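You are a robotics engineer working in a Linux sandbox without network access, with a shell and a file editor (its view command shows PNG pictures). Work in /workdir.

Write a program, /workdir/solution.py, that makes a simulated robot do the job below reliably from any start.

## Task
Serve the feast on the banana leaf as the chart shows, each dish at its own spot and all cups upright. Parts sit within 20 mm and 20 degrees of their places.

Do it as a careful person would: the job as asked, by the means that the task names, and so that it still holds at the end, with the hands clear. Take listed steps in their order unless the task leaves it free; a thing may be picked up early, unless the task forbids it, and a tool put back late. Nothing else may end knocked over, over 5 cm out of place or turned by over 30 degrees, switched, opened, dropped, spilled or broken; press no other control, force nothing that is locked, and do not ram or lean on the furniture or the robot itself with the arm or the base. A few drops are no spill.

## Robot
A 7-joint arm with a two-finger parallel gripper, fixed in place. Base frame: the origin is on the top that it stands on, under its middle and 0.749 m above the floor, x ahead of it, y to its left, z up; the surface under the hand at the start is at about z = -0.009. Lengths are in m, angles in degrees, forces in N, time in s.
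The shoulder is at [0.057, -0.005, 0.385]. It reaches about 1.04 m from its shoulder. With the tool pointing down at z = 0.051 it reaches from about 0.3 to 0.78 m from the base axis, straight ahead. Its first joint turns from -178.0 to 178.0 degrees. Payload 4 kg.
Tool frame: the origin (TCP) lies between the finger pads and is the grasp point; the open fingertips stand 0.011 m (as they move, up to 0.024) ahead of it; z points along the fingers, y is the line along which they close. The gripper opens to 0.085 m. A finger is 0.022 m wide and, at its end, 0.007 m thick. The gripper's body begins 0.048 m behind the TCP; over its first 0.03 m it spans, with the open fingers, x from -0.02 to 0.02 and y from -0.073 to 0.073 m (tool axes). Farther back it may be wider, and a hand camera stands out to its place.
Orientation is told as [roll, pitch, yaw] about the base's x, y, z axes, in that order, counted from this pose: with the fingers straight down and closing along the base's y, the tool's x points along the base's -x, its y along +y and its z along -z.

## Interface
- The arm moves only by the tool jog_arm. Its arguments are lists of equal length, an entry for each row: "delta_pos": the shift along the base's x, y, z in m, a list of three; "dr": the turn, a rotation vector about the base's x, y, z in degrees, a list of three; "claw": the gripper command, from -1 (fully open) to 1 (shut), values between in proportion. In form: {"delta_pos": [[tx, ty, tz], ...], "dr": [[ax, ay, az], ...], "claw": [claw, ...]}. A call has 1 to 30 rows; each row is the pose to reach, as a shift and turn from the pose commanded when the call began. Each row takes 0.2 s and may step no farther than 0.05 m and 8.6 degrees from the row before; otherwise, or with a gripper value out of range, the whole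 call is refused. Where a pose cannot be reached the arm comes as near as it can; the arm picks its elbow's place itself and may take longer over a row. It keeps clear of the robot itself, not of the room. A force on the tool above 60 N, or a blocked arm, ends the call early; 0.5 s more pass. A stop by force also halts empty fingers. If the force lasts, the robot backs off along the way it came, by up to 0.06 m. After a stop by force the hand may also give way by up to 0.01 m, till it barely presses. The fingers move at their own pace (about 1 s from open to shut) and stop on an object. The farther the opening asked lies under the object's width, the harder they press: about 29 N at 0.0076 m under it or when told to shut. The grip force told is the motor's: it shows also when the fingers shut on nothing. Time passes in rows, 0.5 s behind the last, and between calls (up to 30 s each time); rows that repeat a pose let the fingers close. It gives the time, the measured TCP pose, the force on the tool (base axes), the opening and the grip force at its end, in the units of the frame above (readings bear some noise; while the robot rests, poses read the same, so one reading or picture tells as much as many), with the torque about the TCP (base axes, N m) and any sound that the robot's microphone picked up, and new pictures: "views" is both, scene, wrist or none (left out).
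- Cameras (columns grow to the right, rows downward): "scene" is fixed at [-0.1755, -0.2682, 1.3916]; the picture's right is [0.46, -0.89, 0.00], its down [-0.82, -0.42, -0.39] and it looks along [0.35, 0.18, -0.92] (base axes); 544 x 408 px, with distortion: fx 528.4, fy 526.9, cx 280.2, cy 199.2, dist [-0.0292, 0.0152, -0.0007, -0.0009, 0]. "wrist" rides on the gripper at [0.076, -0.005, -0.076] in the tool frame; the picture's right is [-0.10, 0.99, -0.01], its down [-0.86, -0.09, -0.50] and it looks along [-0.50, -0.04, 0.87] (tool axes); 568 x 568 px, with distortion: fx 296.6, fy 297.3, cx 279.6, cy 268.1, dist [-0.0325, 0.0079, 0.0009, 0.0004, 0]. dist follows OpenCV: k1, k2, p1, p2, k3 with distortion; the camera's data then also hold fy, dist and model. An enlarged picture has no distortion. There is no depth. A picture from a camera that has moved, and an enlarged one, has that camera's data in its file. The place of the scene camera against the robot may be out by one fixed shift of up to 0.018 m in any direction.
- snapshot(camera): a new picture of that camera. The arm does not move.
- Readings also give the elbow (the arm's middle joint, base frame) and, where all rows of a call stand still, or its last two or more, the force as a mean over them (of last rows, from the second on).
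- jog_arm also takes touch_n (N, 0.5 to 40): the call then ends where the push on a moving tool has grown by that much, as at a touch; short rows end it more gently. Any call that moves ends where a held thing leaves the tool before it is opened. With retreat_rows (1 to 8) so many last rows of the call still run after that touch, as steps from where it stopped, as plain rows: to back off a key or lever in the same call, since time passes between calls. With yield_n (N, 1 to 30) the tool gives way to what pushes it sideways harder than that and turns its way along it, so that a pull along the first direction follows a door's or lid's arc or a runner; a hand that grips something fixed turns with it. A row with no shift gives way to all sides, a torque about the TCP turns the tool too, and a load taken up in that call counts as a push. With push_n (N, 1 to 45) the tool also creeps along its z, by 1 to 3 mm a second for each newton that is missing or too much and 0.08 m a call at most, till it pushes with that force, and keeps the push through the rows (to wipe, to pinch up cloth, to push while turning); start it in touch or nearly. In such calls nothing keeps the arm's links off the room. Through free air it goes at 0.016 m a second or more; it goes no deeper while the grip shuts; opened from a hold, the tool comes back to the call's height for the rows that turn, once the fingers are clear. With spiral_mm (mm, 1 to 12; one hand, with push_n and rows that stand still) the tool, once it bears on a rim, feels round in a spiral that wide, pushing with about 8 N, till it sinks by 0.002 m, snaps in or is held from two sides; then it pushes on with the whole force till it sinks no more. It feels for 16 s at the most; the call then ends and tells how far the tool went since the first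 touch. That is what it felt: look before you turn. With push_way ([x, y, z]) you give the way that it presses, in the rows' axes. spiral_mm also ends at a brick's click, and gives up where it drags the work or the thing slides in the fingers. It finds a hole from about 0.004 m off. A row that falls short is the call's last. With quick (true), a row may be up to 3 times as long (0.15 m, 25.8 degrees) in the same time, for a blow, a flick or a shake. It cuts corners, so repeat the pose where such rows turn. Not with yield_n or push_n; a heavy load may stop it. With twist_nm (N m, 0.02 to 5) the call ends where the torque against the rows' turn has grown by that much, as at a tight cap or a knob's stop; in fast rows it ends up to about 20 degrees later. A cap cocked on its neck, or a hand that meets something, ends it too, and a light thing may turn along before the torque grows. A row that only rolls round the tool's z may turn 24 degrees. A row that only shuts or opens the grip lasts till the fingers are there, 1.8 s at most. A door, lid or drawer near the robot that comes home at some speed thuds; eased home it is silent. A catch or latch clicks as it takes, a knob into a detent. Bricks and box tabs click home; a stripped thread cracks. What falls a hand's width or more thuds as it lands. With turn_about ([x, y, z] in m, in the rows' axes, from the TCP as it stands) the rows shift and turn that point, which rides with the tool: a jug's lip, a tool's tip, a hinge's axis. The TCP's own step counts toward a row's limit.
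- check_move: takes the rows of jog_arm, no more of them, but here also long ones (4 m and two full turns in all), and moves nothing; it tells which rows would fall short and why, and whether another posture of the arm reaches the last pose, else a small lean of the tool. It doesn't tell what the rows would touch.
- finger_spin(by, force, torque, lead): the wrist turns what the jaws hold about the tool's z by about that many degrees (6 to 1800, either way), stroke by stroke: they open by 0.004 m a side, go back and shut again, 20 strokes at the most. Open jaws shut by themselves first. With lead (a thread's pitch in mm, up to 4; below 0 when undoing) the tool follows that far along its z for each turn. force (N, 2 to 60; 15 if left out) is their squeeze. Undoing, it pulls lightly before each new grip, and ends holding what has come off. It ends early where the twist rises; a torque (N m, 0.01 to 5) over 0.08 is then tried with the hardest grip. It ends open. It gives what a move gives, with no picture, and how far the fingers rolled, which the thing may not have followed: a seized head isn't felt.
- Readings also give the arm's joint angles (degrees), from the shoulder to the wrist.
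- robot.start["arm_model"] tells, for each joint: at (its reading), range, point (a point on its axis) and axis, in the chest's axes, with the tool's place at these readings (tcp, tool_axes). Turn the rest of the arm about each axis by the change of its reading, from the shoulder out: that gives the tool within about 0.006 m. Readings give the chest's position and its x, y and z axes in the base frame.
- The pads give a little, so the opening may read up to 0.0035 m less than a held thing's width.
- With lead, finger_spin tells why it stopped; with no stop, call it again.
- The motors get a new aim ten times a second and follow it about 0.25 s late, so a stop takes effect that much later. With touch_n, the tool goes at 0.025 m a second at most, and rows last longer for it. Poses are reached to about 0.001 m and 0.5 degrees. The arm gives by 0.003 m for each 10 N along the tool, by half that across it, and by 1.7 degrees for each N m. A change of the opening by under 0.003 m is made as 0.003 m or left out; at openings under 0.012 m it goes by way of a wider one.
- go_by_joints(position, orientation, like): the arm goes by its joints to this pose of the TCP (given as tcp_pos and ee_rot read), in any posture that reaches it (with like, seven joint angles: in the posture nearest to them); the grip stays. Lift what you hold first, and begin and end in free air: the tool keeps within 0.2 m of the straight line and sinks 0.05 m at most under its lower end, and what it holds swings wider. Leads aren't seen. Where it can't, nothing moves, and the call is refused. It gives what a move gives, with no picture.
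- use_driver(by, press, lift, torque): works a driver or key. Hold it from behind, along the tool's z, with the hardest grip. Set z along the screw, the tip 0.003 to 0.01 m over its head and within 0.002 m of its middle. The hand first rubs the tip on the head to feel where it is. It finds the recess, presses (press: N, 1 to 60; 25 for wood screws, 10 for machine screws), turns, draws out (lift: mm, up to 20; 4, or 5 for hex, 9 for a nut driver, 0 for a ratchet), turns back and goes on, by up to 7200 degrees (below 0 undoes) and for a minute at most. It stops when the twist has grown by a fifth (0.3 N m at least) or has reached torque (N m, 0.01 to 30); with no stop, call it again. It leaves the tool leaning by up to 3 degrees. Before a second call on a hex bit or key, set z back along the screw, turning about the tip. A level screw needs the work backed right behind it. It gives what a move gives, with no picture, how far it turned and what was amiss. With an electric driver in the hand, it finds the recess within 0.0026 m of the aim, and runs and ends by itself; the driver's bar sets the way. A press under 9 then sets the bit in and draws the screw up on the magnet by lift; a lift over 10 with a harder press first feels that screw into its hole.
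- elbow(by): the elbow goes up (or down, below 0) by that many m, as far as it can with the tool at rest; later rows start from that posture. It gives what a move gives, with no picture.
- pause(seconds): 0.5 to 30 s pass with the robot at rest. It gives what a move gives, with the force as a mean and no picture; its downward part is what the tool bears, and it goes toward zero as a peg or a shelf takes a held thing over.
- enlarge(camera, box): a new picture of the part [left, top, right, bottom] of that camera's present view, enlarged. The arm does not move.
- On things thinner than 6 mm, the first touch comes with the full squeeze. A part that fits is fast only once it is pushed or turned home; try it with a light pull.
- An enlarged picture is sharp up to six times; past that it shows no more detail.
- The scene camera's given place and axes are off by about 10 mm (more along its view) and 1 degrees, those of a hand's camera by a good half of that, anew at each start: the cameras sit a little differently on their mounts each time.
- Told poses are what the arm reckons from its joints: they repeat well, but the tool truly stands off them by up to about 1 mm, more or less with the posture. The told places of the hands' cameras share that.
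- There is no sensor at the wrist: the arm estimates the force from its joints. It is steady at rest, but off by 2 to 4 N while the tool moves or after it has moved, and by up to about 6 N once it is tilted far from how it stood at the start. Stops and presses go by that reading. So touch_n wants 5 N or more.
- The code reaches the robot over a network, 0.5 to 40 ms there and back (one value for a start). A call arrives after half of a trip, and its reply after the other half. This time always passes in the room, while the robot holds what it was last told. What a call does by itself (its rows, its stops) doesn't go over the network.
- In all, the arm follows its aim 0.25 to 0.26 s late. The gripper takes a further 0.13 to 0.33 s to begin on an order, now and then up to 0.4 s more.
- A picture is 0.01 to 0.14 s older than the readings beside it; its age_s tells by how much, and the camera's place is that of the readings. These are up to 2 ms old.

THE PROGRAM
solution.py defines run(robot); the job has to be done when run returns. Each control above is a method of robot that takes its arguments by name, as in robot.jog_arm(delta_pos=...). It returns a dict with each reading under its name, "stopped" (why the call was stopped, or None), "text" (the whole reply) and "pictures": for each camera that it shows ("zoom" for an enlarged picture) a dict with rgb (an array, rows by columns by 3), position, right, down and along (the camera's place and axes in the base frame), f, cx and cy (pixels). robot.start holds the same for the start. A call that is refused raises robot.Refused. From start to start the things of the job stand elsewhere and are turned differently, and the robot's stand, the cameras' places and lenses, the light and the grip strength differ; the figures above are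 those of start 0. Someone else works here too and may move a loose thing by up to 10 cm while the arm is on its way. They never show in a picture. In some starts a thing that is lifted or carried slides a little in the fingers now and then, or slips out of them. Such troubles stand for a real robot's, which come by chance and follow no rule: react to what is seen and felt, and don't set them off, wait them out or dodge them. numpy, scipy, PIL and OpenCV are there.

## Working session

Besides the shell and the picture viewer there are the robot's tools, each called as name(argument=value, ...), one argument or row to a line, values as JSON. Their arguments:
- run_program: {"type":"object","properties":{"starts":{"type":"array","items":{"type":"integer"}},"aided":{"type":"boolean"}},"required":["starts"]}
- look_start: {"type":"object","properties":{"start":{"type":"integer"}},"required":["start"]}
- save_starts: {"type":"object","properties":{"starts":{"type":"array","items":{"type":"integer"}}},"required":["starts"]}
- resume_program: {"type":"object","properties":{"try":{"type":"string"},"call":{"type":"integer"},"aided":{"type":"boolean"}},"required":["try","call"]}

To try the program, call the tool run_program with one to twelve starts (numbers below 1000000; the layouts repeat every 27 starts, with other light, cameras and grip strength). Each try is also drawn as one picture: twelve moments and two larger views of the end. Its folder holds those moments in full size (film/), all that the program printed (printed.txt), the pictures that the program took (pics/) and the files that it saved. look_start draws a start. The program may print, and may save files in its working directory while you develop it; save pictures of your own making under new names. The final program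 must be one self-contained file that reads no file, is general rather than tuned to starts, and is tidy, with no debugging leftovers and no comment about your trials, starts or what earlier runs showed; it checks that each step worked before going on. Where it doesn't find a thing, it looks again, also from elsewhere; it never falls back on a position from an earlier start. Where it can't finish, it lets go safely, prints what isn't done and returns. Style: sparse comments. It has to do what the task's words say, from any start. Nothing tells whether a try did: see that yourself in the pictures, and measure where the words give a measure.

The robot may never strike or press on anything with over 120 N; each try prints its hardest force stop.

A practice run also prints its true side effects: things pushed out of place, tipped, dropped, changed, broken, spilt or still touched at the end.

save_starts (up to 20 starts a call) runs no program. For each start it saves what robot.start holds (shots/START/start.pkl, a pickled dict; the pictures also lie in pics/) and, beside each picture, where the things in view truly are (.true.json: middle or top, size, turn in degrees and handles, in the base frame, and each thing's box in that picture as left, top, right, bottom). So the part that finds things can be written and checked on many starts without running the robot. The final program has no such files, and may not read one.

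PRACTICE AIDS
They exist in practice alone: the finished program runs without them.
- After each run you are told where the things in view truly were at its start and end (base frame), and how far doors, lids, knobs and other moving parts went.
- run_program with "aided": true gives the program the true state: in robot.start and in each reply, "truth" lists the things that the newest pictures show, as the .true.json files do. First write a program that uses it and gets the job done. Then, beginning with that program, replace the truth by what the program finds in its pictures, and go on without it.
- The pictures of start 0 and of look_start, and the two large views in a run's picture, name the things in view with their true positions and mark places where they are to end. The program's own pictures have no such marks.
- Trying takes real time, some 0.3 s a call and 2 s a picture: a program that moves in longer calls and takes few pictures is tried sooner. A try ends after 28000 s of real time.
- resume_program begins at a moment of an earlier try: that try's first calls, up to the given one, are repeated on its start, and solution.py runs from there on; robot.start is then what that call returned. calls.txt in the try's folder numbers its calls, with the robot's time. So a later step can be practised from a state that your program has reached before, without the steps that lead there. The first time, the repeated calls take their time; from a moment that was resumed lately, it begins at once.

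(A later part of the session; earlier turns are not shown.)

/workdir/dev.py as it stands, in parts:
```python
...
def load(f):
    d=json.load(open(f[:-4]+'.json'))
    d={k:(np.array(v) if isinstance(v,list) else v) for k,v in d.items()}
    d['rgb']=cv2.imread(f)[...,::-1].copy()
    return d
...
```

```bash
cd /workdir && ls runs | tail -30 && cat > tmp/a5.py <<'E'
import pickle,glob,numpy as np
for d in sorted(glob.glob('/workdir/runs/024_*')):
    try: out=pickle.load(open(d+'/x.pkl','rb'))
    except Exception as e: print(d,e); continue
    print(d,len(out))
    n=0
    for i,(ask,by,step,cw,a,R) in enumerate(out):
        sp=len(R)>3 or max(r[2] for r in R)>10
        n+=sp
        if i<45 or sp: print(i,'ask %.2f by %.2f st %d cw %.2f a(%.2f,%.1f)'%(ask,by,step,cw,a[1],a[2]),' '.join('(%.2f,%.1f)'%(r[1],r[2]) for r in R), '%.2f'%(R[0][0]-a[0]),'SPIKE' if sp else '')
    print('spikes',n)
E
python3 tmp/a5.py | cut -c1-150
```

```text
012_start231
012_start233
012_start239
012_start240
012_start241
012_start242
013_start216
013_start218
013_start219
013_start220
014_start216
015_start216
015_start220
016_start216
017_start216
018_start216
019_start216
019_start218
019_start219
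020_start216
020_start219
021_start216
021_start218
021_start243
022_start219
023_start216
023_start218
023_start219
024_start218
024_start219
/workdir/runs/024_start218 150
0 ask 22.81 by 2.39 st 0 cw 24.50 a(25.20,0.1) (24.00,5.4) (24.00,4.4) (24.00,4.9) 1.20 
1 ask 22.59 by 2.21 st 0 cw 24.60 a(24.80,1.2) (24.00,4.8) (24.00,5.2) (24.00,5.4) 0.90 
2 ask 22.76 by 2.04 st 0 cw 24.70 a(24.80,1.2) (30.40,0.8) (23.20,0.0) (23.20,0.0) (23.20,0.1) (23.20,0.1) (23.20,0.1) 2.90 SPIKE
3 ask 22.17 by 2.23 st 0 cw 23.50 a(24.40,0.2) (22.30,2.8) (22.30,2.5) (22.30,2.1) 1.30 
4 ask 22.60 by 1.40 st 0 cw 23.31 a(24.00,0.1) (24.00,0.0) (24.00,0.1) (24.00,0.0) 0.70 
5 ask 22.03 by 1.97 st 0 cw 23.31 a(24.00,0.1) (22.10,2.3) (22.10,2.9) (22.10,2.5) 1.30 
6 ask 20.76 by 2.04 st 0 cw 23.15 a(22.80,0.0) (21.60,1.6) (30.40,0.0) (21.60,0.6) 1.20 
7 ask 19.61 by 1.99 st 0 cw 21.90 a(21.60,0.1) (21.10,3.2) (21.10,3.0) (21.10,3.5) 1.10 
8 ask 21.55 by 1.25 st 0 cw 21.90 a(22.80,0.0) (22.80,0.0) (22.80,0.1) (22.80,0.0) 0.80 
9 ask 20.39 by 2.41 st 0 cw 21.90 a(22.80,0.0) (21.10,3.0) (21.10,3.3) (21.10,3.8) 1.20 
10 ask 19.22 by 2.38 st 0 cw 21.93 a(21.60,0.0) (20.80,4.8) (20.80,4.5) (20.80,4.5) 1.30 
11 ask 20.11 by 2.19 st 0 cw 21.93 a(22.30,0.1) (21.10,4.2) (21.10,3.9) (21.10,3.4) 1.20 
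12 ask 20.84 by 1.96 st 0 cw 21.95 a(22.80,0.0) (22.80,0.1) (22.80,0.0) (22.80,0.0) 0.70 
13 ask 21.43 by 1.37 st 0 cw 21.95 a(22.80,0.2) (22.80,0.0) (22.80,0.2) (22.80,0.1) 0.80 
14 ask 20.68 by 2.12 st 0 cw 21.95 a(22.80,0.1) (21.10,3.7) (21.10,3.9) (21.10,3.4) 1.20 
15 ask 20.35 by 2.45 st 0 cw 21.97 a(22.80,0.1) (21.10,3.1) (21.10,2.7) (21.10,2.9) 1.20 
16 ask 19.89 by 1.71 st 0 cw 21.92 a(21.60,0.1) (21.10,2.3) (21.10,2.1) (21.10,2.5) 2.00 
17 ask 20.29 by 1.81 st 0 cw 21.85 a(22.10,0.2) (22.10,0.1) (22.10,0.0) (22.10,0.1) 0.80 
18 ask 19.82 by 2.28 st 0 cw 21.85 a(22.10,0.0) (20.80,2.4) (20.80,2.3) (21.10,3.7) 1.20 
19 ask 21.25 by 1.55 st 0 cw 21.85 a(22.80,0.0) (22.80,0.3) (22.80,0.1) (22.80,0.0) 0.70 
20 ask 20.92 by 1.88 st 0 cw 21.85 a(22.80,0.0) (22.80,0.2) (22.80,0.1) (22.80,0.1) 0.70 
21 ask 19.83 by 1.77 st 0 cw 21.85 a(21.60,0.0) (21.10,2.7) (21.10,3.2) (21.10,3.1) 1.10 
22 ask 19.77 by 1.83 st 0 cw 21.86 a(21.60,0.1) (26.40,1.4) (19.90,0.1) (20.80,1.6) (20.80,2.0) (20.80,1.7) (20.80,0.6) 1.70 SPIKE
23 ask 20.46 by 1.84 st 0 cw 21.63 a(22.30,0.1) (20.40,2.1) (20.40,2.4) (20.40,2.6) 1.20 
24 ask 20.11 by 2.19 st 0 cw 21.45 a(22.30,0.1) (20.40,2.8) (20.40,2.9) (20.40,2.7) 1.20 
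25 ask 20.60 by 1.50 st 0 cw 21.34 a(22.10,0.1) (22.10,0.0) (22.10,0.0) (22.10,0.1) 0.70 
26 ask 18.94 by 2.16 st 0 cw 21.34 a(21.10,0.1) (20.40,5.0) (20.40,4.6) (20.40,5.1) 1.30 
27 ask 19.80 by 1.30 st 0 cw 21.42 a(21.10,0.7) (20.80,1.7) (20.80,1.5) (20.80,1.2) 1.40 
28 ask 19.63 by 1.97 st 0 cw 21.34 a(21.60,0.1) (20.40,1.0) (20.40,3.0) (20.40,3.0) 1.30 
29 ask 20.62 by 1.68 st 0 cw 21.28 a(22.30,0.0) (22.30,0.0) (22.30,0.1) (22.30,0.0) 0.70 
30 ask 18.68 by 2.42 st 0 cw 21.28 a(21.10,0.0) (20.40,4.7) (20.40,4.6) (20.40,4.5) 1.20 
31 ask 19.31 by 2.29 st 0 cw 21.36 a(21.60,0.2) (20.40,3.8) (20.40,3.8) (20.40,3.9) 1.20 
32 ask 20.40 by 1.70 st 0 cw 21.36 a(22.10,0.0) (22.10,0.1) (22.10,0.1) (22.10,0.1) 0.70 
33 ask 18.63 by 2.47 st 0 cw 21.36 a(21.10,0.2) (19.90,4.7) (19.90,5.1) (19.90,4.9) 1.10 
34 ask 19.44 by 2.16 st 0 cw 21.30 a(21.60,0.0) (20.40,3.8) (20.40,3.2) (20.40,3.8) 1.20 
35 ask 20.34 by 1.76 st 0 cw 21.29 a(22.10,0.1) (22.10,0.0) (22.10,0.0) (22.10,0.0) 0.80 
36 ask 19.04 by 2.06 st 0 cw 21.29 a(21.10,1.0) (18.70,27.1) (28.80,0.6) (19.90,2.6) (19.90,2.6) (19.90,3.1) (19.90,2.6) 1.70 SPIKE
37 ask 18.22 by 2.18 st 0 cw 21.09 a(20.40,0.0) (19.60,4.9) (19.60,5.5) (19.60,5.2) 1.20 
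38 ask 20.99 by 1.31 st 0 cw 21.04 a(22.30,0.0) (22.30,0.1) (22.30,0.1) (22.30,0.0) 0.70 
39 ask 20.87 by 1.43 st 0 cw 21.04 a(22.30,0.1) (22.30,0.1) (22.30,0.0) (22.30,0.0) 0.80 
40 ask 18.73 by 2.37 st 0 cw 21.04 a(21.10,0.0) (19.90,3.9) (19.90,3.7) (19.90,3.7) 1.20 
41 ask 19.82 by 1.78 st 0 cw 20.98 a(21.60,0.1) (21.60,0.1) (21.60,0.1) (21.60,0.0) 0.80 
42 ask 19.57 by 2.03 st 0 cw 20.98 a(21.60,0.1) (19.90,3.2) (19.90,2.8) (19.90,3.4) 1.20 
43 ask 18.66 by 1.74 st 0 cw 20.89 a(20.40,0.1) (20.40,0.0) (20.40,0.0) (20.40,0.0) 0.70 
44 ask 18.42 by 1.98 st 0 cw 20.70 a(20.40,0.0) (19.60,1.6) (20.80,0.7) (19.60,3.3) 1.30 
56 ask 17.93 by 1.97 st 0 cw 20.05 a(19.90,0.0) (18.40,17.0) (18.40,0.5) (18.70,0.5) (18.70,0.3) (18.70,0.4) (18.70,1.1) 1.20 SPIKE
71 ask 16.83 by 1.87 st 0 cw 19.12 a(18.70,0.2) (17.50,12.2) (18.00,3.2) (18.00,3.1) (18.00,3.6) (18.00,2.7) (18.00,2.7) 1.70 SPIKE
74 ask 16.77 by 1.93 st 0 cw 18.90 a(18.70,0.1) (17.50,12.6) (18.00,4.2) (18.00,2.8) (18.00,3.0) (18.00,3.4) (18.00,3.2) 1.20 SPIKE
84 ask 17.02 by 1.38 st 0 cw 18.60 a(18.40,0.1) (26.80,0.1) (16.80,28.8) (18.00,1.9) (18.00,1.7) (18.00,1.5) (18.00,2.3) 1.70 SPIKE
102 ask 16.57 by 1.83 st 0 cw 18.61 a(18.40,0.1) (16.80,28.9) (17.50,3.3) (17.50,2.8) (17.50,3.2) (17.50,2.8) (17.50,3.1) 1.20 SPIKE
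120 ask 16.39 by 2.01 st 0 cw 18.34 a(18.40,0.0) (17.50,0.0) (17.30,6.3) (23.20,1.2) (17.50,2.0) (17.50,2.3) (17.50,2.5) 1.50 SPIKE
spikes 9
/workdir/runs/024_start219 287
0 ask 38.76 by 1.54 st 0 cw 39.00 a(40.30,0.0) (40.30,0.0) (40.30,0.0) (40.30,0.1) 0.80 
1 ask 38.47 by 1.83 st 1 cw 39.00 a(40.30,0.1) (40.30,0.0) (40.30,0.1) (40.30,0.0) 0.70 
2 ask 38.21 by 2.09 st 0 cw 39.00 a(40.30,0.1) (37.70,0.9) (37.70,0.6) (37.70,0.8) 1.30 
3 ask 36.24 by 1.46 st 1 cw 39.00 a(37.70,0.8) (36.60,1.4) (36.60,0.4) (36.60,0.5) 5.50 
4 ask 36.78 by 2.12 st 0 cw 38.55 a(38.90,0.2) (37.40,1.1) (37.40,0.7) (37.40,0.4) 1.40 
5 ask 35.54 by 1.86 st 1 cw 38.55 a(37.40,0.4) (39.20,5.2) (45.90,0.9) (35.90,1.6) (35.90,1.3) (35.90,1.9) (35.90,1.5) 1.10 SPIKE
6 ask 37.74 by 1.86 st 0 cw 38.65 a(39.60,0.2) (41.40,0.1) (38.10,0.6) (38.10,0.3) (38.10,1.1) (38.10,0.7) (38.10,0.7) 1.20 SPIKE
7 ask 37.19 by 2.41 st 0 cw 38.75 a(39.60,0.0) (37.40,0.7) (37.40,0.6) (37.40,0.7) 1.20 
8 ask 36.01 by 1.39 st 1 cw 38.75 a(37.40,0.7) (37.40,0.8) (37.40,0.7) (37.40,0.8) 0.70 
9 ask 37.15 by 2.05 st 0 cw 38.80 a(39.20,0.1) (37.70,1.1) (37.40,0.5) (37.40,0.5) (37.40,0.7) (37.40,0.6) (37.40,0.5) 1.70 SPIKE
10 ask 36.29 by 2.21 st 0 cw 38.71 a(38.50,0.5) (36.60,0.6) (36.60,0.2) (36.60,0.8) (36.60,0.1) (36.60,0.0) (36.60,0.1) 1.80 SPIKE
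11 ask 36.64 by 1.46 st 0 cw 36.90 a(38.10,0.1) (37.40,0.6) (37.40,0.4) (37.40,0.7) (37.40,0.3) (37.40,0.7) (36.60,0.1) 1.20 SPIKE
12 ask 35.22 by 2.18 st 0 cw 37.00 a(37.40,0.6) (35.50,1.1) (35.20,0.4) (35.20,0.9) (35.20,0.3) (35.20,0.5) (35.20,0.0) 1.90 SPIKE
13 ask 33.91 by 2.39 st 0 cw 35.50 a(36.30,0.3) (34.00,1.6) (34.00,1.3) (33.70,1.4) 1.20 
14 ask 32.39 by 1.31 st 1 cw 35.50 a(33.70,1.4) (33.30,1.1) (33.30,1.5) (33.30,1.2) 0.90 
15 ask 33.62 by 2.28 st 0 cw 35.60 a(35.90,0.7) (33.70,0.9) (33.70,1.2) (33.70,1.2) 1.20 
16 ask 32.02 by 1.68 st 1 cw 35.60 a(33.70,1.2) (32.90,1.6) (32.90,1.6) (32.90,1.2) 1.60 
17 ask 33.94 by 1.96 st 0 cw 35.63 a(35.90,0.4) (35.90,1.2) (34.00,1.0) (34.00,0.8) (34.00,1.2) (34.00,0.9) (34.00,0.6) 2.00 SPIKE
18 ask 33.46 by 2.44 st 0 cw 35.59 a(35.90,0.3) (33.70,1.4) (33.70,1.1) (33.70,1.1) 0.90 
19 ask 31.25 by 2.45 st 1 cw 35.59 a(33.70,1.1) (30.00,0.1) (31.40,0.4) (31.40,0.0) 1.70 
20 ask 31.01 by 1.89 st 0 cw 31.70 a(32.90,0.0) (32.90,0.1) (32.90,0.1) (32.90,0.1) 0.70 
21 ask 30.76 by 2.14 st 1 cw 31.70 a(32.90,0.1) (32.90,0.1) (32.90,0.0) (32.90,0.1) 0.70 
22 ask 29.68 by 2.12 st 0 cw 31.70 a(31.80,0.2) (29.60,1.8) (29.60,1.2) (29.60,1.1) 1.10 
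23 ask 27.91 by 1.69 st 1 cw 31.70 a(29.60,1.1) (28.90,0.9) (28.90,2.2) (28.90,1.5) 1.50 
24 ask 31.64 by 2.06 st 0 cw 31.80 a(33.70,0.1) (33.70,0.1) (33.70,0.1) (33.70,0.1) 0.80 
25 ask 32.27 by 1.43 st 1 cw 31.80 a(33.70,0.1) (33.70,0.0) (33.70,0.1) (33.70,0.1) 0.70 
26 ask 31.69 by 1.21 st 0 cw 31.80 a(32.90,0.5) (32.90,0.4) (32.90,0.3) (32.90,0.0) 0.70 
27 ask 31.70 by 1.20 st 1 cw 31.80 a(32.90,0.0) (32.90,0.2) (32.90,0.4) (32.90,0.4) 0.70 
28 ask 30.51 by 2.39 st 0 cw 31.90 a(32.90,0.2) (30.30,1.0) (30.00,0.8) (30.00,1.3) 1.20 
29 ask 28.18 by 1.82 st 1 cw 31.90 a(30.00,1.3) (37.70,0.3) (28.50,1.1) (28.50,1.1) (28.50,1.2) (28.50,1.5) (28.50,1.1) 1.60 SPIKE
30 ask 29.36 by 2.44 st 0 cw 31.66 a(31.80,0.1) (29.60,1.6) (29.60,1.0) (29.60,1.2) 1.20 
31 ask 27.64 by 1.96 st 1 cw 31.66 a(29.60,1.2) (28.50,1.9) (28.10,1.1) (28.10,0.8) (28.10,1.3) (28.10,0.4) (28.10,1.2) 1.80 SPIKE
32 ask 29.85 by 1.95 st 0 cw 31.07 a(31.80,0.1) (29.20,0.8) (29.20,0.2) (29.20,1.1) 1.30 
33 ask 27.35 by 1.85 st 1 cw 31.07 a(29.20,1.1) (27.80,0.6) (27.80,1.2) (27.80,1.1) 1.60 
34 ask 28.33 by 1.97 st 0 cw 30.78 a(30.30,0.6) (28.10,1.7) (28.10,1.1) (28.10,1.0) 0.90 
35 ask 26.69 by 1.41 st 1 cw 30.78 a(28.10,1.0) (28.10,1.6) (28.10,0.9) (28.10,1.0) 0.70 
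36 ask 29.49 by 1.21 st 0 cw 30.55 a(30.70,0.2) (30.70,0.2) (30.70,0.1) (30.70,0.0) 0.70 
37 ask 28.92 by 1.78 st 1 cw 30.55 a(30.70,0.0) (30.70,0.1) (30.70,0.1) (30.70,0.0) 0.70 
38 ask 29.04 by 1.66 st 0 cw 30.55 a(30.70,0.0) (30.70,0.0) (30.70,0.1) (30.70,0.0) 0.70 
39 ask 29.35 by 1.35 st 1 cw 30.55 a(30.70,0.0) (30.70,0.1) (30.70,0.1) (30.70,0.0) 0.70 
40 ask 29.88 by 1.52 st 0 cw 30.55 a(31.40,0.0) (31.40,0.1) (31.40,0.1) (31.40,0.0) 0.70 
41 ask 29.56 by 1.84 st 1 cw 30.55 a(31.40,0.0) (31.40,0.0) (31.40,0.0) (31.40,0.1) 0.70 
42 ask 29.02 by 1.68 st 0 cw 30.55 a(30.70,0.2) (30.70,0.1) (30.70,0.2) (30.70,0.0) 0.80 
43 ask 28.31 by 2.39 st 1 cw 30.55 a(30.70,0.0) (28.50,2.1) (28.10,0.5) (28.10,1.2) 1.20 
44 ask 29.19 by 1.51 st 0 cw 30.32 a(30.70,0.0) (30.70,0.1) (30.70,0.1) (30.70,0.0) 0.70 
50 ask 26.66 by 2.24 st 0 cw 28.10 a(28.90,0.3) (26.60,0.2) (27.40,0.6) (27.40,0.0) (27.40,0.1) (27.40,0.8) (27.40,0.5) 1.60 SPIKE
54 ask 24.90 by 1.40 st 1 cw 28.20 a(26.30,0.8) (25.50,0.4) (25.50,1.2) (25.50,1.1) (25.50,1.4) (25.50,0.3) (25.50,0.0) 1.20 SPIKE
56 ask 22.65 by 1.75 st 1 cw 25.80 a(24.40,2.4) (18.50,17.2) (23.30,0.1) (23.30,0.3) (23.30,0.0) (23.30,0.6) (23.30,0.5) 2.00 SPIKE
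58 ask 22.59 by 1.51 st 1 cw 25.38 a(24.10,0.1) (26.30,1.2) (23.30,0.8) (23.30,0.5) (23.30,0.4) (23.30,0.2) (23.30,0.7) 1.20 SPIKE
90 ask 17.43 by 1.77 st 1 cw 21.93 a(19.20,1.7) (27.40,0.0) (18.50,3.0) (18.50,2.9) (18.50,2.6) (18.50,2.9) (18.50,2.5) 1.70 SPIKE
93 ask 19.84 by 1.66 st 0 cw 22.03 a(21.50,0.2) (28.90,0.8) (20.40,0.9) (20.00,1.0) (20.00,0.6) (20.00,0.6) (20.00,0.9) 1.50 SPIKE
95 ask 17.57 by 2.03 st 1 cw 21.87 a(19.60,1.4) (27.80,0.4) (16.30,24.7) (18.50,0.7) (18.50,0.7) (18.50,1.1) (18.50,0.6) 1.50 SPIKE
101 ask 16.43 by 2.07 st 1 cw 21.47 a(18.50,0.9) (15.20,0.0) (17.80,4.7) (17.00,2.2) (17.00,2.1) (17.00,2.2) (17.00,1.4) 1.80 SPIKE
103 ask 16.65 by 1.45 st 1 cw 21.21 a(18.10,1.1) (17.80,1.4) (15.20,30.1) (18.50,3.3) (26.30,0.4) (17.80,1.9) (17.80,1.5) 1.10 SPIKE
107 ask 16.91 by 1.99 st 1 cw 20.78 a(18.90,0.1) (26.60,0.1) (17.80,1.9) (17.80,1.7) (17.00,0.9) (17.00,1.0) (17.00,1.1) 1.90 SPIKE
113 ask 16.61 by 1.89 st 1 cw 20.12 a(18.50,1.9) (18.90,5.0) (16.30,0.0) (17.00,1.7) (17.00,1.6) (17.00,1.6) (17.00,2.3) 1.70 SPIKE
115 ask 16.23 by 1.87 st 1 cw 20.22 a(18.10,1.4) (15.20,0.1) (17.80,3.2) (17.00,2.2) (17.00,2.0) (17.00,2.2) (17.00,2.2) 1.40 SPIKE
117 ask 16.74 by 2.16 st 1 cw 20.32 a(18.90,0.3) (26.30,0.2) (17.80,1.8) (17.80,1.9) (17.80,1.2) (17.80,1.9) (17.80,1.2) 1.50 SPIKE
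125 ask 16.79 by 1.71 st 1 cw 20.42 a(18.50,1.1) (26.30,1.0) (17.80,2.6) (17.00,1.6) (17.00,1.8) (17.00,1.7) (17.00,1.6) 1.20 SPIKE
133 ask 16.85 by 1.65 st 1 cw 19.99 a(18.50,1.1) (24.80,1.2) (17.00,1.9) (17.00,1.6) (17.00,1.7) (17.00,1.6) (17.00,1.6) 1.30 SPIKE
141 ask 16.69 by 2.21 st 1 cw 20.05 a(18.90,0.8) (23.30,1.1) (23.30,0.1) (18.10,3.2) (17.80,2.4) (17.80,1.1) (17.80,1.5) 1.70 SPIKE
146 ask 18.09 by 1.91 st 0 cw 20.15 a(20.00,0.2) (18.90,0.6) (18.90,0.4) (18.90,0.6) (18.90,0.5) (18.90,0.2) (18.90,0.6) 1.40 SPIKE
148 ask 16.57 by 1.53 st 1 cw 20.01 a(18.10,1.2) (19.20,4.8) (17.00,1.9) (17.00,2.2) (17.00,1.7) (17.00,1.8) (17.00,2.0) 1.10 SPIKE
152 ask 16.15 by 2.35 st 1 cw 20.20 a(18.50,0.4) (23.30,1.1) (17.00,2.1) (17.00,1.6) (17.00,1.7) (17.00,2.1) (17.00,1.9) 1.60 SPIKE
154 ask 16.20 by 1.90 st 1 cw 20.30 a(18.10,1.1) (24.80,0.5) (17.00,2.1) (17.00,1.4) (17.00,2.2) (17.00,2.4) (17.00,1.8) 1.30 SPIKE
170 ask 16.28 by 1.82 st 1 cw 20.31 a(18.10,0.6) (21.80,1.2) (17.00,2.3) (16.60,11.7) (18.50,7.3) (17.00,2.0) (17.00,1.9) 1.20 SPIKE
173 ask 17.95 by 1.65 st 0 cw 19.20 a(19.60,0.3) (27.40,1.5) (16.60,3.7) (16.60,2.8) (16.60,2.0) (16.60,2.6) (16.60,2.7) 1.60 SPIKE
177 ask 17.23 by 1.67 st 1 cw 19.40 a(18.90,0.5) (25.50,1.2) (16.30,0.0) (18.10,0.8) (18.10,0.6) (18.10,0.7) (18.10,1.0) 1.70 SPIKE
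179 ask 16.33 by 2.17 st 1 cw 19.50 a(18.50,0.5) (15.20,27.6) (17.00,4.3) (16.60,2.4) (16.60,2.0) (16.60,2.6) (16.60,1.6) 1.40 SPIKE
180 ask 17.76 by 1.84 st 0 cw 19.60 a(19.60,0.4) (27.80,0.3) (18.50,1.6) (18.10,0.8) (18.10,1.1) (18.10,0.8) (18.10,0.3) 1.70 SPIKE
184 ask 15.61 by 2.19 st 1 cw 19.58 a(17.80,1.4) (14.10,42.3) (17.80,6.5) (16.60,2.3) (16.30,2.5) (16.30,2.9) (16.30,2.5) 1.60 SPIKE
190 ask 15.86 by 2.24 st 1 cw 19.88 a(18.10,1.3) (15.20,0.1) (17.00,4.4) (16.60,2.5) (16.60,2.8) (16.60,3.3) (16.60,2.9) 1.40 SPIKE
198 ask 17.03 by 1.47 st 1 cw 20.14 a(18.50,1.5) (18.90,0.1) (15.90,24.8) (18.10,3.8) (17.80,1.0) (17.80,1.8) (17.80,1.1) 2.10 SPIKE
200 ask 16.84 by 1.66 st 1 cw 20.24 a(18.50,0.7) (26.60,0.1) (17.80,1.7) (17.80,1.4) (17.80,1.1) (17.80,1.8) (17.80,1.2) 1.70 SPIKE
204 ask 16.66 by 1.84 st 1 cw 20.34 a(18.50,0.5) (19.20,4.3) (14.40,0.1) (15.90,22.4) (18.10,3.9) (17.00,1.7) (17.00,2.1) 1.60 SPIKE
218 ask 16.57 by 1.93 st 1 cw 20.07 a(18.50,1.3) (25.90,0.5) (17.80,2.4) (17.00,1.8) (17.00,1.6) (17.00,1.8) (17.00,1.1) 1.70 SPIKE
228 ask 16.90 by 1.60 st 1 cw 20.19 a(18.50,0.5) (18.90,5.6) (20.70,0.1) (17.80,2.0) (17.80,0.9) (17.80,1.5) (17.80,2.1) 1.70 SPIKE
230 ask 16.69 by 1.81 st 1 cw 20.29 a(18.50,1.0) (26.30,0.4) (17.00,1.9) (17.00,2.0) (17.00,1.8) (17.00,2.2) (17.00,1.5) 1.80 SPIKE
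235 ask 16.97 by 2.23 st 0 cw 19.20 a(19.20,0.5) (18.10,0.8) (18.10,0.9) (18.10,0.7) (18.10,0.6) (18.10,1.3) (18.10,0.9) 1.60 SPIKE
239 ask 14.79 by 1.81 st 1 cw 19.27 a(16.60,2.2) (14.80,0.1) (16.60,4.6) (16.30,1.9) (15.90,3.6) (15.90,3.4) (15.90,3.3) 1.50 SPIKE
243 ask 16.64 by 1.86 st 1 cw 19.47 a(18.50,0.8) (18.90,6.1) (17.00,2.0) (17.00,1.4) (17.00,1.7) (17.00,1.3) (17.00,1.1) 1.30 SPIKE
245 ask 15.48 by 2.32 st 1 cw 19.45 a(17.80,1.5) (16.60,0.1) (17.80,4.0) (16.30,2.0) (16.60,2.7) (16.60,2.0) (16.60,2.6) 1.90 SPIKE
248 ask 17.42 by 1.78 st 0 cw 19.55 a(19.20,0.8) (25.50,1.0) (18.10,1.5) (18.10,0.7) (18.10,1.1) (18.10,0.9) (18.10,0.9) 1.80 SPIKE
252 ask 14.98 by 2.02 st 1 cw 19.65 a(17.00,1.6) (20.00,0.8) (16.30,2.7) (16.30,2.6) (16.30,3.3) (16.30,3.0) (16.30,3.2) 1.60 SPIKE
258 ask 15.76 by 2.34 st 1 cw 19.85 a(18.10,0.5) (14.40,0.1) (17.80,5.5) (16.30,2.6) (16.30,2.3) (16.30,2.3) (16.30,2.9) 1.90 SPIKE
264 ask 16.52 by 1.98 st 1 cw 20.06 a(18.50,0.8) (25.50,0.5) (17.00,2.6) (17.00,1.5) (17.00,1.3) (17.00,1.7) (17.00,1.5) 1.50 SPIKE
268 ask 16.34 by 1.76 st 1 cw 20.11 a(18.10,0.6) (24.40,1.0) (17.00,2.1) (17.00,1.4) (17.00,1.1) (17.00,1.2) (17.00,1.6) 1.70 SPIKE
274 ask 16.43 by 2.07 st 1 cw 20.17 a(18.50,0.6) (20.40,1.0) (17.00,1.6) (17.00,2.1) (17.00,1.6) (17.00,1.6) (17.00,1.5) 1.50 SPIKE
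276 ask 16.89 by 1.61 st 1 cw 20.15 a(18.50,0.6) (14.10,32.2) (16.60,17.0) (17.80,0.9) (17.80,0.7) (17.80,0.7) (18.10,0.9) 1.70 SPIKE
278 ask 15.81 by 2.29 st 1 cw 20.01 a(18.10,1.0) (24.40,1.2) (16.60,2.4) (16.60,2.4) (16.60,2.0) (16.60,2.2) (16.60,2.2) 1.70 SPIKE
282 ask 16.61 by 1.49 st 1 cw 20.21 a(18.10,0.4) (18.90,5.5) (17.00,1.6) (17.00,1.4) (17.00,1.8) (17.00,1.3) (17.00,1.5) 1.70 SPIKE
286 ask 16.36 by 2.14 st 1 cw 20.06 a(18.50,0.0) (14.80,28.7) (18.90,7.1) (17.00,1.6) (17.00,1.7) (17.00,1.4) (17.00,1.4) 1.40 SPIKE
spikes 56
```

```bash
cd /workdir && grep -l -i wedge tmp/x*.py; cat tmp/x3.py | head -60; ls runs/022_start219 runs/021_start216; cat lg.py
```

```text
tmp/x4.py


def run(robot):
    import pickle, time
    global LIMIT; LIMIT = 10 ** 5
    arm = Arm(robot); room = Room(); room.clearance = lambda p: 1 + 0 * p[..., 0]; pilot = Pilot(arm, room)
    T = {t['name']: t for t in robot.start['truth']}
    pilot.rise()
    t = T['rice fritter']; shape = Shape('ball', t['size']); c = np.array(t['centre']); rng = np.random.default_rng(int(c[0] * 1000))
    tool = pose(c, about(Z, bearing(c - PIVOT)) @ DOWN) @ hold_on(shape, np.zeros(1))[0]
    pilot.travel(shifted(tool, 0.1 * Z)[None], opening=0.085)
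    arm.move(tool, 0.01)
    def g(w, rows=((0, 0, 0),), **k):
        return robot.jog_arm(delta_pos=[list(r) for r in rows], dr=[[0, 0, 0]] * len(rows), claw=[1 - 2 * w / 85] * len(rows), **k)
    a = robot.check_move(delta_pos=[[0, 0, 0]], dr=[[0, 0, 0]], claw=[-1]); note(list(a))
    t0 = time.time(); b = robot.snapshot(camera='wrist'); note(list(b), time.time() - t0)
    if 'gripper_width' in a: read = lambda: robot.check_move(delta_pos=[[0, 0, 0]], dr=[[0, 0, 0]], claw=[-1])
    elif 'gripper_width' in b: read = lambda: robot.snapshot(camera='wrist')
    else: read = None
    out = []
    if read is None:
        for k in range(260):
            ask = shape.width * 1000 - rng.choice([3, 5]); w0 = rng.uniform(50, 85)
            r = g(w0, [(0, 0, 0.001)] * 3); r = g(ask, [(0, 0, -0.001)]); q = robot.pause(seconds=0.5); p = robot.pause(seconds=1)
            out.append((ask, w0, [(x['t'], x['gripper_width'] * 1000, x['gripper_force']) for x in (r, q, p)]))
            if k % 10 == 9: arm.reading = p; arm.grip(0.06); arm.move(tool)
    else:
        for k in range(14):
            ask = shape.width * 1000 - rng.uniform(2, 6)
            r = g(ask, [(0, 0, 0.001)]); S = [r]
            for _ in range(36): time.sleep(0.015); S.append(read())
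            S.append(robot.pause(seconds=1.5))
            out.append((ask, [(x['t'], x['gripper_width'] * 1000, x['gripper_force']) for x in S]))
            g(85, [(0, 0, -0.001)] * 5)
    pickle.dump(out, open('x.pkl', 'wb'))
runs/021_start216:
calls.txt
dev.txt
film
film.png
log.pkl
pics
printed.txt
solution.py
x.pkl

runs/022_start219:
calls.txt
dev.txt
film
film.png
log.pkl
pics
printed.txt
solution.py
x.pkl
import sys,pickle,glob,numpy as np
np.set_printoptions(precision=4,suppress=True,linewidth=200)
run=sorted(glob.glob('runs/*'+sys.argv[1]))[-1];L=pickle.load(open(run+'/log.pkl','rb'))
for rng in sys.argv[2:]:
    a,b=map(int,rng.split('-'))
    for k in range(a,min(b+1,len(L))):
        n,kw,r=L[k]
        if 'tcp_pos' not in r: print(k,n,r.get('text',r));continue
        ex=[l for l in r['text'].split('\n')[8:] if not l.startswith(('chest','joints allow','picture','wrist'))]
        print(k,n[:3],len(kw.get('claw',[])),'ask %.1f'%((1-kw.get('claw',[0])[-1])*42.5),'t',r['t'],r['tcp_pos'],'F',r['ft_force'],'w %.1f'%(r['gripper_width']*1000),r['gripper_force'],'PIC' if r.get('pictures') else '',' | '.join(ex)[:230])
    print()
```

```bash
cd /workdir && cat tmp/x4.py; for r in 023_start216 023_start218 023_start219; do echo $r; head -c 400 runs/$r/dev.txt; echo; python3 - <<E
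import pickle
L=pickle.load(open('runs/$r/log.pkl','rb'))
from collections import Counter
print(len(L),Counter(str(r.get('stopped'))[:90] for _,_,r in L))
E
done
```

```text
def run(robot):
    import pickle, time
    global LIMIT; LIMIT = 10 ** 5
    arm = Arm(robot); room = Room(); room.clearance = lambda p: 1 + 0 * p[..., 0]; pilot = Pilot(arm, room)
    T = {t['name']: t for t in robot.start['truth']}
    pilot.rise()
    ban = 'small banana' in T
    t = T['small banana' if ban else 'rice fritter']; shape = Shape('spindle' if ban else 'ball', (0.075, 0.0255, 0.0253) if ban else t['size']); c = np.array(t['centre']); rng = np.random.default_rng(int(robot.start['pictures']['wrist']['f'] * 1000))
    yaw = bearing(c - PIVOT)
    if ban: y = np.radians(t['yaw']); yaw = y + np.round((yaw - y) / np.pi) * np.pi
    note(t)
    tool = pose(c, about(Z, yaw) @ DOWN) @ hold_on(shape, np.zeros(1))[0]
    pilot.travel(shifted(tool, 0.1 * Z)[None], opening=shape.width + 0.014)
    arm.move(tool, 0.01); up = shifted(tool, 0.026 * Z)
    rd = lambda: (arm.reading['t'], arm.opening * 1000, arm.squeeze, bool(arm.reading['stopped']), arm.reading['ft_force'][2])
    def pause(): arm.reading = robot.pause(seconds=0.5); return rd()
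    out = []; cw = shape.width * 1000 - 1; s, span = (4, 4.5) if ban else (0.5, 6)
    for k in range(230):
        d = rng.uniform(0.2, span * min(1, 0.4 + k / 40)); ask = cw - d; gap = rng.choice([3.3, 5, 10]); wedge = not ban and d < 4 and rng.random() < 0.3
        wide = max(ask + gap, cw + 1.2)
        arm.grip(wide / 1000); arm.move(up); arm.grip(ask / 1000); air = rd()
        if wedge:
            a = rd(); arm.move(tool, 0.005, touch_n=8)
        else:
            arm.grip(wide / 1000); arm.move(tool, 0.013); a = rd(); arm.grip(ask / 1000)
        R = [rd(), pause(), pause()]
        if any(r[3] for r in R) or np.ptp([r[2] for r in R]) > 2: R += [pause(), pause(), pause()]
        out.append((ask, d, wedge, air, a, R))
        w, f = R[-1][1], (R[-1][2] + R[-2][2]) / 2
        cw = min(cw + 0.1, 0.7 * cw + 0.3 * (w + f / s)) if f > 0.3 else min(cw, w + 0.3)
        if k % 10 == 9: pickle.dump(out, open('x.pkl', 'wb'))
        if cw < 17: break
    pickle.dump(out, open('x.pkl', 'wb'))
023_start216
[1 1s] {'name': 'rice fritter', 'centre': [0.455, 0.081, 0.019], 'size': [0.04, 0.04, 0.028], 'yaw': 75.0, 'tilt': 0, 'foot_top_z': [0.005, 0.033]}
[1 1s] travel 0.27 False [ 0.2   0.4   0.13  0.   -0.    0.  ]
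[824 903s] end cpu 1.869122852

825 Counter({'None': 808, 'stopped in row 6: the force on the tool changed by as much as was asked; the commanded pos': 8, 'stopped in row 5: the force on the tool changed by as much as was asked; the commanded pos': 5, 'stopped in row 1: the held thing left the tool; the commanded pose is now the measured one': 4})
023_start218
[1 1s] {'name': 'small banana', 'centre': [0.536, 0.001, 0.016], 'size': [0.075, 0.025, 0.025], 'yaw': -142.0, 'tilt': 0, 'foot_top_z': [0.003, 0.028]}
[1 1s] travel 0.22 False [ 0.    0.48  0.13  0.   -0.    0.66]
[1864 2000s] end cpu 4.045930588

1865 Counter({'None': 1862, 'stopped in row 1: the held thing left the tool; the commanded pose is now the measured one': 3})
023_start219
[1 1s] {'name': 'rice fritter', 'centre': [0.418, -0.389, 0.022], 'size': [0.041, 0.041, 0.029], 'yaw': 123.0, 'tilt': 0, 'foot_top_z': [0.007, 0.036]}
[1 1s] travel 0.91 True [-0.83  0.53  0.13  0.   -0.   -0.  ]
[1032 1086s] end cpu 2.336878085

1033 Counter({'None': 1011, 'stopped in row 5: the force on the tool changed by as much as was asked; the commanded pos': 10, 'stopped in row 6: the force on the tool changed by as much as was asked; the commanded pos': 8, 'stopped in row 1: the held thing left the tool; the commanded pose is now the measured one': 4})
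```

```bash
cd /workdir && python3 - <<'E'
import pickle
for r in ('023_start216','023_start219'):
    out=pickle.load(open('runs/%s/x.pkl'%r,'rb'))
    print(r)
    for i,(ask,d,wedge,air,a,R) in enumerate(out[:48]):
        print(i,'W' if wedge else ' ','ask %.2f d %.1f air %.1f'%(ask,d,air[1]),'Fz0 %.1f'%a[4],' '.join('(%.1f,%.1f,%s%.1f)'%(x[1],x[2],'S' if x[3] else '',x[4]) for x in R[:4]))
E
```

```text
023_start216
0   ask 36.65 d 2.3 air 36.5 Fz0 0.7 (36.8,1.7,1.8) (36.8,1.0,2.0) (36.8,1.8,1.9)
1   ask 37.44 d 1.7 air 37.7 Fz0 1.6 (38.0,1.0,2.3) (38.0,0.6,2.3) (38.0,1.3,2.4)
2   ask 37.72 d 1.5 air 37.7 Fz0 0.5 (38.0,0.8,1.4) (38.0,1.2,1.4) (38.0,1.0,1.4)
3   ask 38.11 d 1.2 air 37.7 Fz0 -0.1 (38.0,0.4,0.1) (38.0,0.3,0.2) (38.0,0.6,0.4)
4 W ask 37.97 d 1.2 air 38.0 Fz0 -1.2 (38.0,0.9,S-0.4) (38.0,1.1,0.3) (38.0,0.2,0.3) (38.0,0.2,0.2)
5   ask 38.62 d 0.4 air 38.9 Fz0 0.8 (39.1,0.5,1.2) (39.1,0.6,1.3) (39.1,1.0,1.3)
6   ask 36.93 d 2.2 air 36.8 Fz0 2.4 (37.7,0.8,0.4) (37.7,1.0,0.4) (37.7,0.5,0.5)
7   ask 38.71 d 0.4 air 39.1 Fz0 3.0 (39.1,0.3,2.6) (39.1,0.4,2.8) (39.1,0.0,2.7)
8   ask 35.90 d 3.3 air 36.0 Fz0 2.6 (34.8,18.5,3.7) (36.0,0.1,1.9) (36.0,0.8,1.7) (36.0,0.1,1.7)
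9   ask 38.04 d 0.4 air 38.0 Fz0 2.4 (38.0,0.1,1.5) (38.0,0.2,1.6) (38.0,0.0,1.6)
10   ask 36.78 d 1.5 air 36.8 Fz0 1.4 (36.8,0.0,1.1) (36.8,0.1,1.0) (36.8,0.0,1.2)
11   ask 33.82 d 3.3 air 33.9 Fz0 0.4 (34.5,1.0,1.2) (34.5,0.9,0.9) (34.5,0.9,1.2)
12   ask 36.44 d 0.4 air 36.0 Fz0 1.1 (36.5,0.6,1.2) (36.5,0.4,1.3) (36.5,0.3,1.3)
13   ask 34.63 d 2.3 air 34.5 Fz0 0.0 (34.8,1.2,0.3) (34.8,0.4,0.4) (34.8,1.6,0.4)
14 W ask 33.21 d 3.7 air 33.1 Fz0 -0.9 (33.9,2.0,S0.2) (33.6,1.0,0.1) (33.6,0.3,0.3) (33.6,0.3,0.3)
15   ask 35.56 d 0.6 air 35.7 Fz0 1.4 (35.7,0.7,1.8) (35.7,0.4,1.7) (35.7,0.1,1.8)
16 W ask 35.39 d 0.6 air 35.7 Fz0 -0.8 (35.7,0.4,S0.0) (35.7,0.1,-0.2) (35.7,0.3,-0.3) (35.7,0.2,-0.3)
17   ask 32.98 d 3.1 air 32.8 Fz0 0.9 (33.1,1.4,1.4) (33.1,1.4,1.6) (33.1,1.6,1.7)
18   ask 34.13 d 2.0 air 33.9 Fz0 0.5 (34.5,1.1,1.1) (34.5,0.9,1.3) (34.5,1.2,1.3)
19   ask 32.06 d 4.1 air 31.9 Fz0 -0.2 (32.8,1.8,0.4) (32.8,1.9,0.5) (32.8,2.4,0.7)
20   ask 31.18 d 5.1 air 31.3 Fz0 1.1 (32.5,1.9,2.4) (32.5,2.7,2.5) (32.5,2.1,2.4)
21   ask 34.52 d 1.9 air 34.8 Fz0 2.6 (35.1,0.9,3.1) (34.8,0.2,3.3) (34.8,0.5,3.2)
22 W ask 33.12 d 3.0 air 32.8 Fz0 0.0 (33.1,0.7,S1.2) (33.1,0.8,1.3) (33.1,0.4,1.4) (32.8,0.2,1.4)
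23   ask 33.14 d 2.6 air 32.8 Fz0 2.2 (33.6,1.6,3.0) (33.6,1.4,3.2) (33.6,1.5,3.4)
24   ask 34.41 d 1.4 air 33.9 Fz0 2.3 (34.5,0.8,2.7) (34.5,0.7,2.9) (34.5,0.8,2.8)
25   ask 33.11 d 2.8 air 33.1 Fz0 1.6 (33.9,0.6,1.9) (33.6,1.2,2.2) (33.6,0.9,2.2)
26 W ask 34.36 d 1.5 air 34.5 Fz0 -0.8 (34.8,0.7,S-0.2) (34.8,1.4,-0.3) (34.8,0.8,-0.4) (34.8,1.0,-0.4)
27   ask 30.89 d 5.0 air 30.7 Fz0 1.5 (31.3,2.2,1.3) (31.6,2.6,1.5) (31.6,2.4,1.5)
28   ask 34.14 d 1.9 air 33.9 Fz0 1.6 (34.5,1.0,2.1) (34.5,1.0,2.0) (34.5,0.4,2.1)
29   ask 31.11 d 4.9 air 31.3 Fz0 2.2 (31.6,2.8,3.2) (31.6,2.2,3.3) (31.6,1.9,3.3)
30   ask 30.34 d 5.6 air 30.4 Fz0 2.2 (31.3,3.0,2.5) (31.3,2.5,2.8) (31.3,2.6,2.7)
31 W ask 35.39 d 0.6 air 36.0 Fz0 0.4 (36.0,0.1,1.4) (36.0,0.0,1.3) (36.0,0.1,1.2)
32   ask 31.92 d 4.1 air 31.9 Fz0 1.8 (32.5,1.4,2.6) (32.5,1.9,2.7) (32.5,1.0,2.7)
33 W ask 34.10 d 1.7 air 33.9 Fz0 -0.1 (34.5,1.3,S0.3) (34.5,1.6,-0.2) (34.5,0.8,-0.2) (34.5,0.6,-0.1)
34   ask 31.20 d 4.7 air 31.3 Fz0 0.9 (31.9,1.8,1.7) (31.9,1.7,1.9) (31.9,2.4,1.9)
35   ask 34.34 d 1.6 air 34.8 Fz0 2.0 (34.5,0.1,S1.3) (34.5,0.1,1.3) (34.5,0.0,1.4) (34.5,0.1,1.3)
36   ask 29.88 d 4.9 air 30.4 Fz0 0.7 (28.7,5.9,1.5) (28.7,3.9,1.5) (28.7,3.5,1.6) (28.7,3.7,1.6)
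37   ask 33.44 d 1.5 air 33.6 Fz0 2.1 (33.6,0.5,2.2) (33.6,0.4,2.2) (33.6,0.2,2.1)
38   ask 29.66 d 5.0 air 29.6 Fz0 0.4 (30.4,2.4,1.5) (30.4,2.5,1.6) (30.4,3.0,1.6)
39   ask 31.21 d 3.6 air 30.7 Fz0 0.7 (31.3,1.5,1.5) (31.3,1.6,1.6) (31.3,1.6,1.6)
40   ask 32.01 d 2.7 air 31.9 Fz0 0.0 (32.5,0.9,0.2) (32.5,1.3,0.2) (32.5,1.3,0.2)
41   ask 32.79 d 2.0 air 33.1 Fz0 2.0 (33.6,0.3,2.0) (33.6,0.9,2.0) (33.6,1.2,2.0)
42   ask 34.15 d 0.8 air 34.5 Fz0 1.8 (34.5,0.0,0.2) (34.5,0.1,0.3) (34.5,0.0,0.2)
43   ask 31.69 d 3.1 air 31.3 Fz0 1.4 (31.6,0.6,1.8) (31.9,1.0,2.0) (31.9,1.0,2.0)
44   ask 30.95 d 3.6 air 30.4 Fz0 0.5 (31.3,1.1,0.8) (31.3,1.9,1.0) (31.3,2.3,0.9)
45   ask 30.55 d 4.1 air 30.7 Fz0 0.1 (29.3,6.4,0.2) (29.3,4.1,0.3) (29.3,3.3,0.2) (29.3,3.3,0.2)
46   ask 32.51 d 2.2 air 32.8 Fz0 0.5 (31.3,2.4,0.5) (31.3,2.5,0.5) (31.3,1.8,0.9)
47   ask 29.19 d 5.6 air 29.6 Fz0 2.6 (26.7,24.7,5.2) (28.7,0.0,1.5) (29.3,0.5,1.4) (29.3,0.2,1.4)
023_start219
0   ask 37.67 d 2.3 air 38.5 Fz0 -0.9 (36.6,1.4,0.0) (36.6,1.3,0.1) (36.6,1.1,0.1)
1   ask 37.50 d 2.2 air 37.7 Fz0 1.4 (38.1,0.4,1.9) (38.1,0.6,1.9) (38.1,0.5,1.8)
2   ask 38.84 d 0.7 air 38.9 Fz0 1.8 (38.9,0.4,1.8) (38.9,0.6,1.6) (38.9,0.7,1.6)
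3   ask 38.11 d 1.5 air 38.1 Fz0 1.4 (38.1,0.8,1.5) (38.1,1.2,1.6) (38.1,0.3,1.5)
4   ask 38.01 d 1.6 air 38.1 Fz0 1.1 (38.5,0.5,0.9) (38.5,0.4,0.8) (38.5,0.6,0.8)
5   ask 38.96 d 0.6 air 39.2 Fz0 -0.2 (39.2,0.3,0.2) (39.2,0.3,0.3) (39.2,1.0,0.3)
6   ask 37.47 d 2.2 air 37.4 Fz0 0.2 (37.7,1.3,0.6) (37.7,0.3,0.8) (37.7,1.2,0.7)
7 W ask 36.67 d 2.9 air 36.3 Fz0 0.2 (36.3,0.7,S1.5) (36.3,0.8,1.8) (36.3,0.6,1.9) (36.3,1.0,1.9)
8 W ask 38.22 d 0.8 air 38.5 Fz0 0.8 (38.9,0.6,S0.8) (38.9,0.4,1.0) (38.9,0.6,0.9) (38.9,0.8,0.9)
9 W ask 35.67 d 3.5 air 35.5 Fz0 -0.1 (35.5,0.6,S1.8) (35.5,0.4,2.3) (35.5,0.7,2.4) (35.9,0.8,2.5)
10   ask 35.41 d 0.8 air 35.5 Fz0 1.4 (38.9,0.0,S1.5) (35.9,1.7,3.0) (35.9,1.1,3.1) (35.9,1.7,3.2)
11   ask 35.57 d 0.7 air 35.5 Fz0 1.0 (35.9,1.8,1.8) (35.9,1.5,2.1) (35.9,1.3,2.2)
12   ask 34.52 d 1.9 air 34.8 Fz0 -0.4 (34.4,9.9,2.5) (34.8,0.0,-0.3) (35.2,0.9,-0.1) (35.2,0.6,-0.1)
13   ask 31.99 d 4.3 air 31.8 Fz0 1.3 (32.6,1.9,2.1) (32.6,1.0,1.9) (32.6,1.3,1.9)
14 W ask 33.35 d 2.5 air 33.3 Fz0 -0.5 (33.7,1.1,S0.1) (33.7,1.1,-0.1) (33.7,1.2,0.0) (33.7,1.5,-0.1)
15   ask 32.29 d 3.3 air 32.6 Fz0 1.7 (32.9,1.0,2.5) (32.9,0.6,2.7) (32.9,0.8,2.6)
16   ask 30.44 d 4.8 air 30.7 Fz0 2.4 (31.1,2.0,3.8) (31.4,2.5,3.7) (31.4,2.2,3.7)
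17   ask 34.29 d 1.0 air 34.0 Fz0 0.2 (34.4,0.5,-0.1) (34.4,0.6,-0.1) (34.4,0.4,-0.1)
18   ask 35.10 d 0.2 air 35.2 Fz0 0.1 (35.2,0.1,0.1) (35.2,0.0,0.1) (35.2,0.0,0.2)
19   ask 30.52 d 4.8 air 30.7 Fz0 1.4 (31.1,1.5,2.5) (31.1,1.8,2.8) (31.1,1.1,2.8)
20   ask 32.24 d 2.7 air 31.8 Fz0 -0.6 (32.6,0.1,0.2) (32.6,0.7,0.4) (32.6,0.8,0.4)
21   ask 31.36 d 3.3 air 31.1 Fz0 0.9 (31.4,1.6,1.3) (31.4,1.3,1.6) (31.4,1.5,1.6)
22 W ask 31.17 d 3.4 air 31.4 Fz0 0.4 (31.4,0.0,S1.5) (31.4,0.3,1.7) (31.4,0.4,1.8) (31.4,0.1,1.8)
23 W ask 30.34 d 3.5 air 30.7 Fz0 0.3 (31.1,1.3,S0.5) (30.7,1.2,0.8) (30.7,0.6,0.9) (30.7,0.2,1.1)
24   ask 31.27 d 2.0 air 31.4 Fz0 1.9 (31.4,1.5,2.0) (31.4,1.4,2.0) (31.4,1.6,2.0)
25   ask 31.18 d 2.2 air 31.4 Fz0 2.1 (31.1,1.2,1.5) (31.4,1.4,1.5) (31.4,1.5,1.4)
26 W ask 32.66 d 0.9 air 32.6 Fz0 1.1 (32.9,1.1,S1.2) (32.6,0.1,1.2) (32.6,0.5,1.2) (32.6,0.3,1.2)
27 W ask 30.47 d 3.0 air 30.3 Fz0 0.4 (30.7,1.7,S1.3) (30.3,0.4,1.7) (30.3,0.4,1.6) (30.3,0.7,1.8)
28   ask 30.55 d 2.4 air 30.3 Fz0 4.8 (30.7,6.7,2.6) (30.7,0.0,1.9) (31.1,1.1,1.6) (31.1,0.9,1.6)
29   ask 31.40 d 1.6 air 31.1 Fz0 1.9 (31.1,1.0,1.5) (31.1,0.6,1.3) (31.1,0.3,1.3)
30 W ask 31.65 d 1.0 air 31.1 Fz0 1.1 (31.4,1.3,4.2) (31.4,0.6,2.2) (31.4,0.6,2.1)
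31 W ask 31.25 d 1.4 air 31.1 Fz0 -0.1 (31.4,0.4,0.9) (31.4,0.4,0.7) (31.4,0.3,0.9)
32   ask 28.87 d 3.6 air 28.5 Fz0 -0.9 (28.9,1.3,0.4) (28.9,0.8,0.5) (28.9,0.9,0.6)
33   ask 28.75 d 3.2 air 28.9 Fz0 2.1 (29.2,1.0,2.2) (29.2,1.0,2.3) (29.2,1.0,2.4)
34   ask 31.35 d 0.4 air 30.7 Fz0 0.2 (31.1,0.3,0.3) (31.1,1.0,0.5) (31.1,0.5,0.5)
35   ask 30.70 d 1.1 air 31.1 Fz0 1.3 (31.1,0.3,1.4) (31.1,0.5,1.5) (31.1,0.1,1.4)
36   ask 25.43 d 6.0 air 25.2 Fz0 0.9 (26.3,2.5,-0.6) (26.3,3.5,-0.6) (26.3,3.1,-0.8)
37   ask 25.76 d 5.7 air 25.9 Fz0 0.1 (26.6,2.2,0.8) (26.6,3.0,1.0) (26.6,3.0,0.9)
38   ask 26.82 d 4.8 air 26.3 Fz0 0.2 (27.4,2.6,1.1) (27.4,1.5,1.4) (27.4,2.6,1.3)
39   ask 30.60 d 1.0 air 30.7 Fz0 1.6 (31.1,0.4,1.9) (31.1,0.5,2.0) (31.1,0.1,1.9)
40   ask 28.50 d 2.9 air 28.1 Fz0 2.1 (28.5,1.1,2.6) (28.5,1.1,2.7) (28.5,0.9,2.8)
41   ask 25.29 d 5.8 air 25.2 Fz0 0.4 (26.3,2.5,0.1) (26.3,2.6,0.2) (26.3,3.2,0.1)
42   ask 28.86 d 2.4 air 29.2 Fz0 1.8 (29.6,0.9,2.0) (29.2,1.0,2.3) (29.2,1.0,2.2)
43   ask 25.77 d 5.5 air 26.3 Fz0 0.8 (26.3,0.1,0.6) (25.9,0.7,0.7) (25.9,0.1,0.6)
44   ask 25.25 d 4.6 air 25.5 Fz0 0.2 (25.9,0.4,0.6) (25.9,0.2,0.7) (25.9,0.9,0.6)
45   ask 23.63 d 5.4 air 24.1 Fz0 0.6 (24.4,1.3,1.0) (32.6,0.9,0.6) (23.7,0.7,0.5)
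46   ask 26.30 d 1.6 air 26.3 Fz0 0.8 (26.3,0.0,1.3) (26.3,0.1,1.3) (26.3,0.0,1.3)
47   ask 21.37 d 5.2 air 21.1 Fz0 1.2 (21.8,1.4,0.9) (21.8,1.5,0.9) (21.8,1.5,1.0)
```

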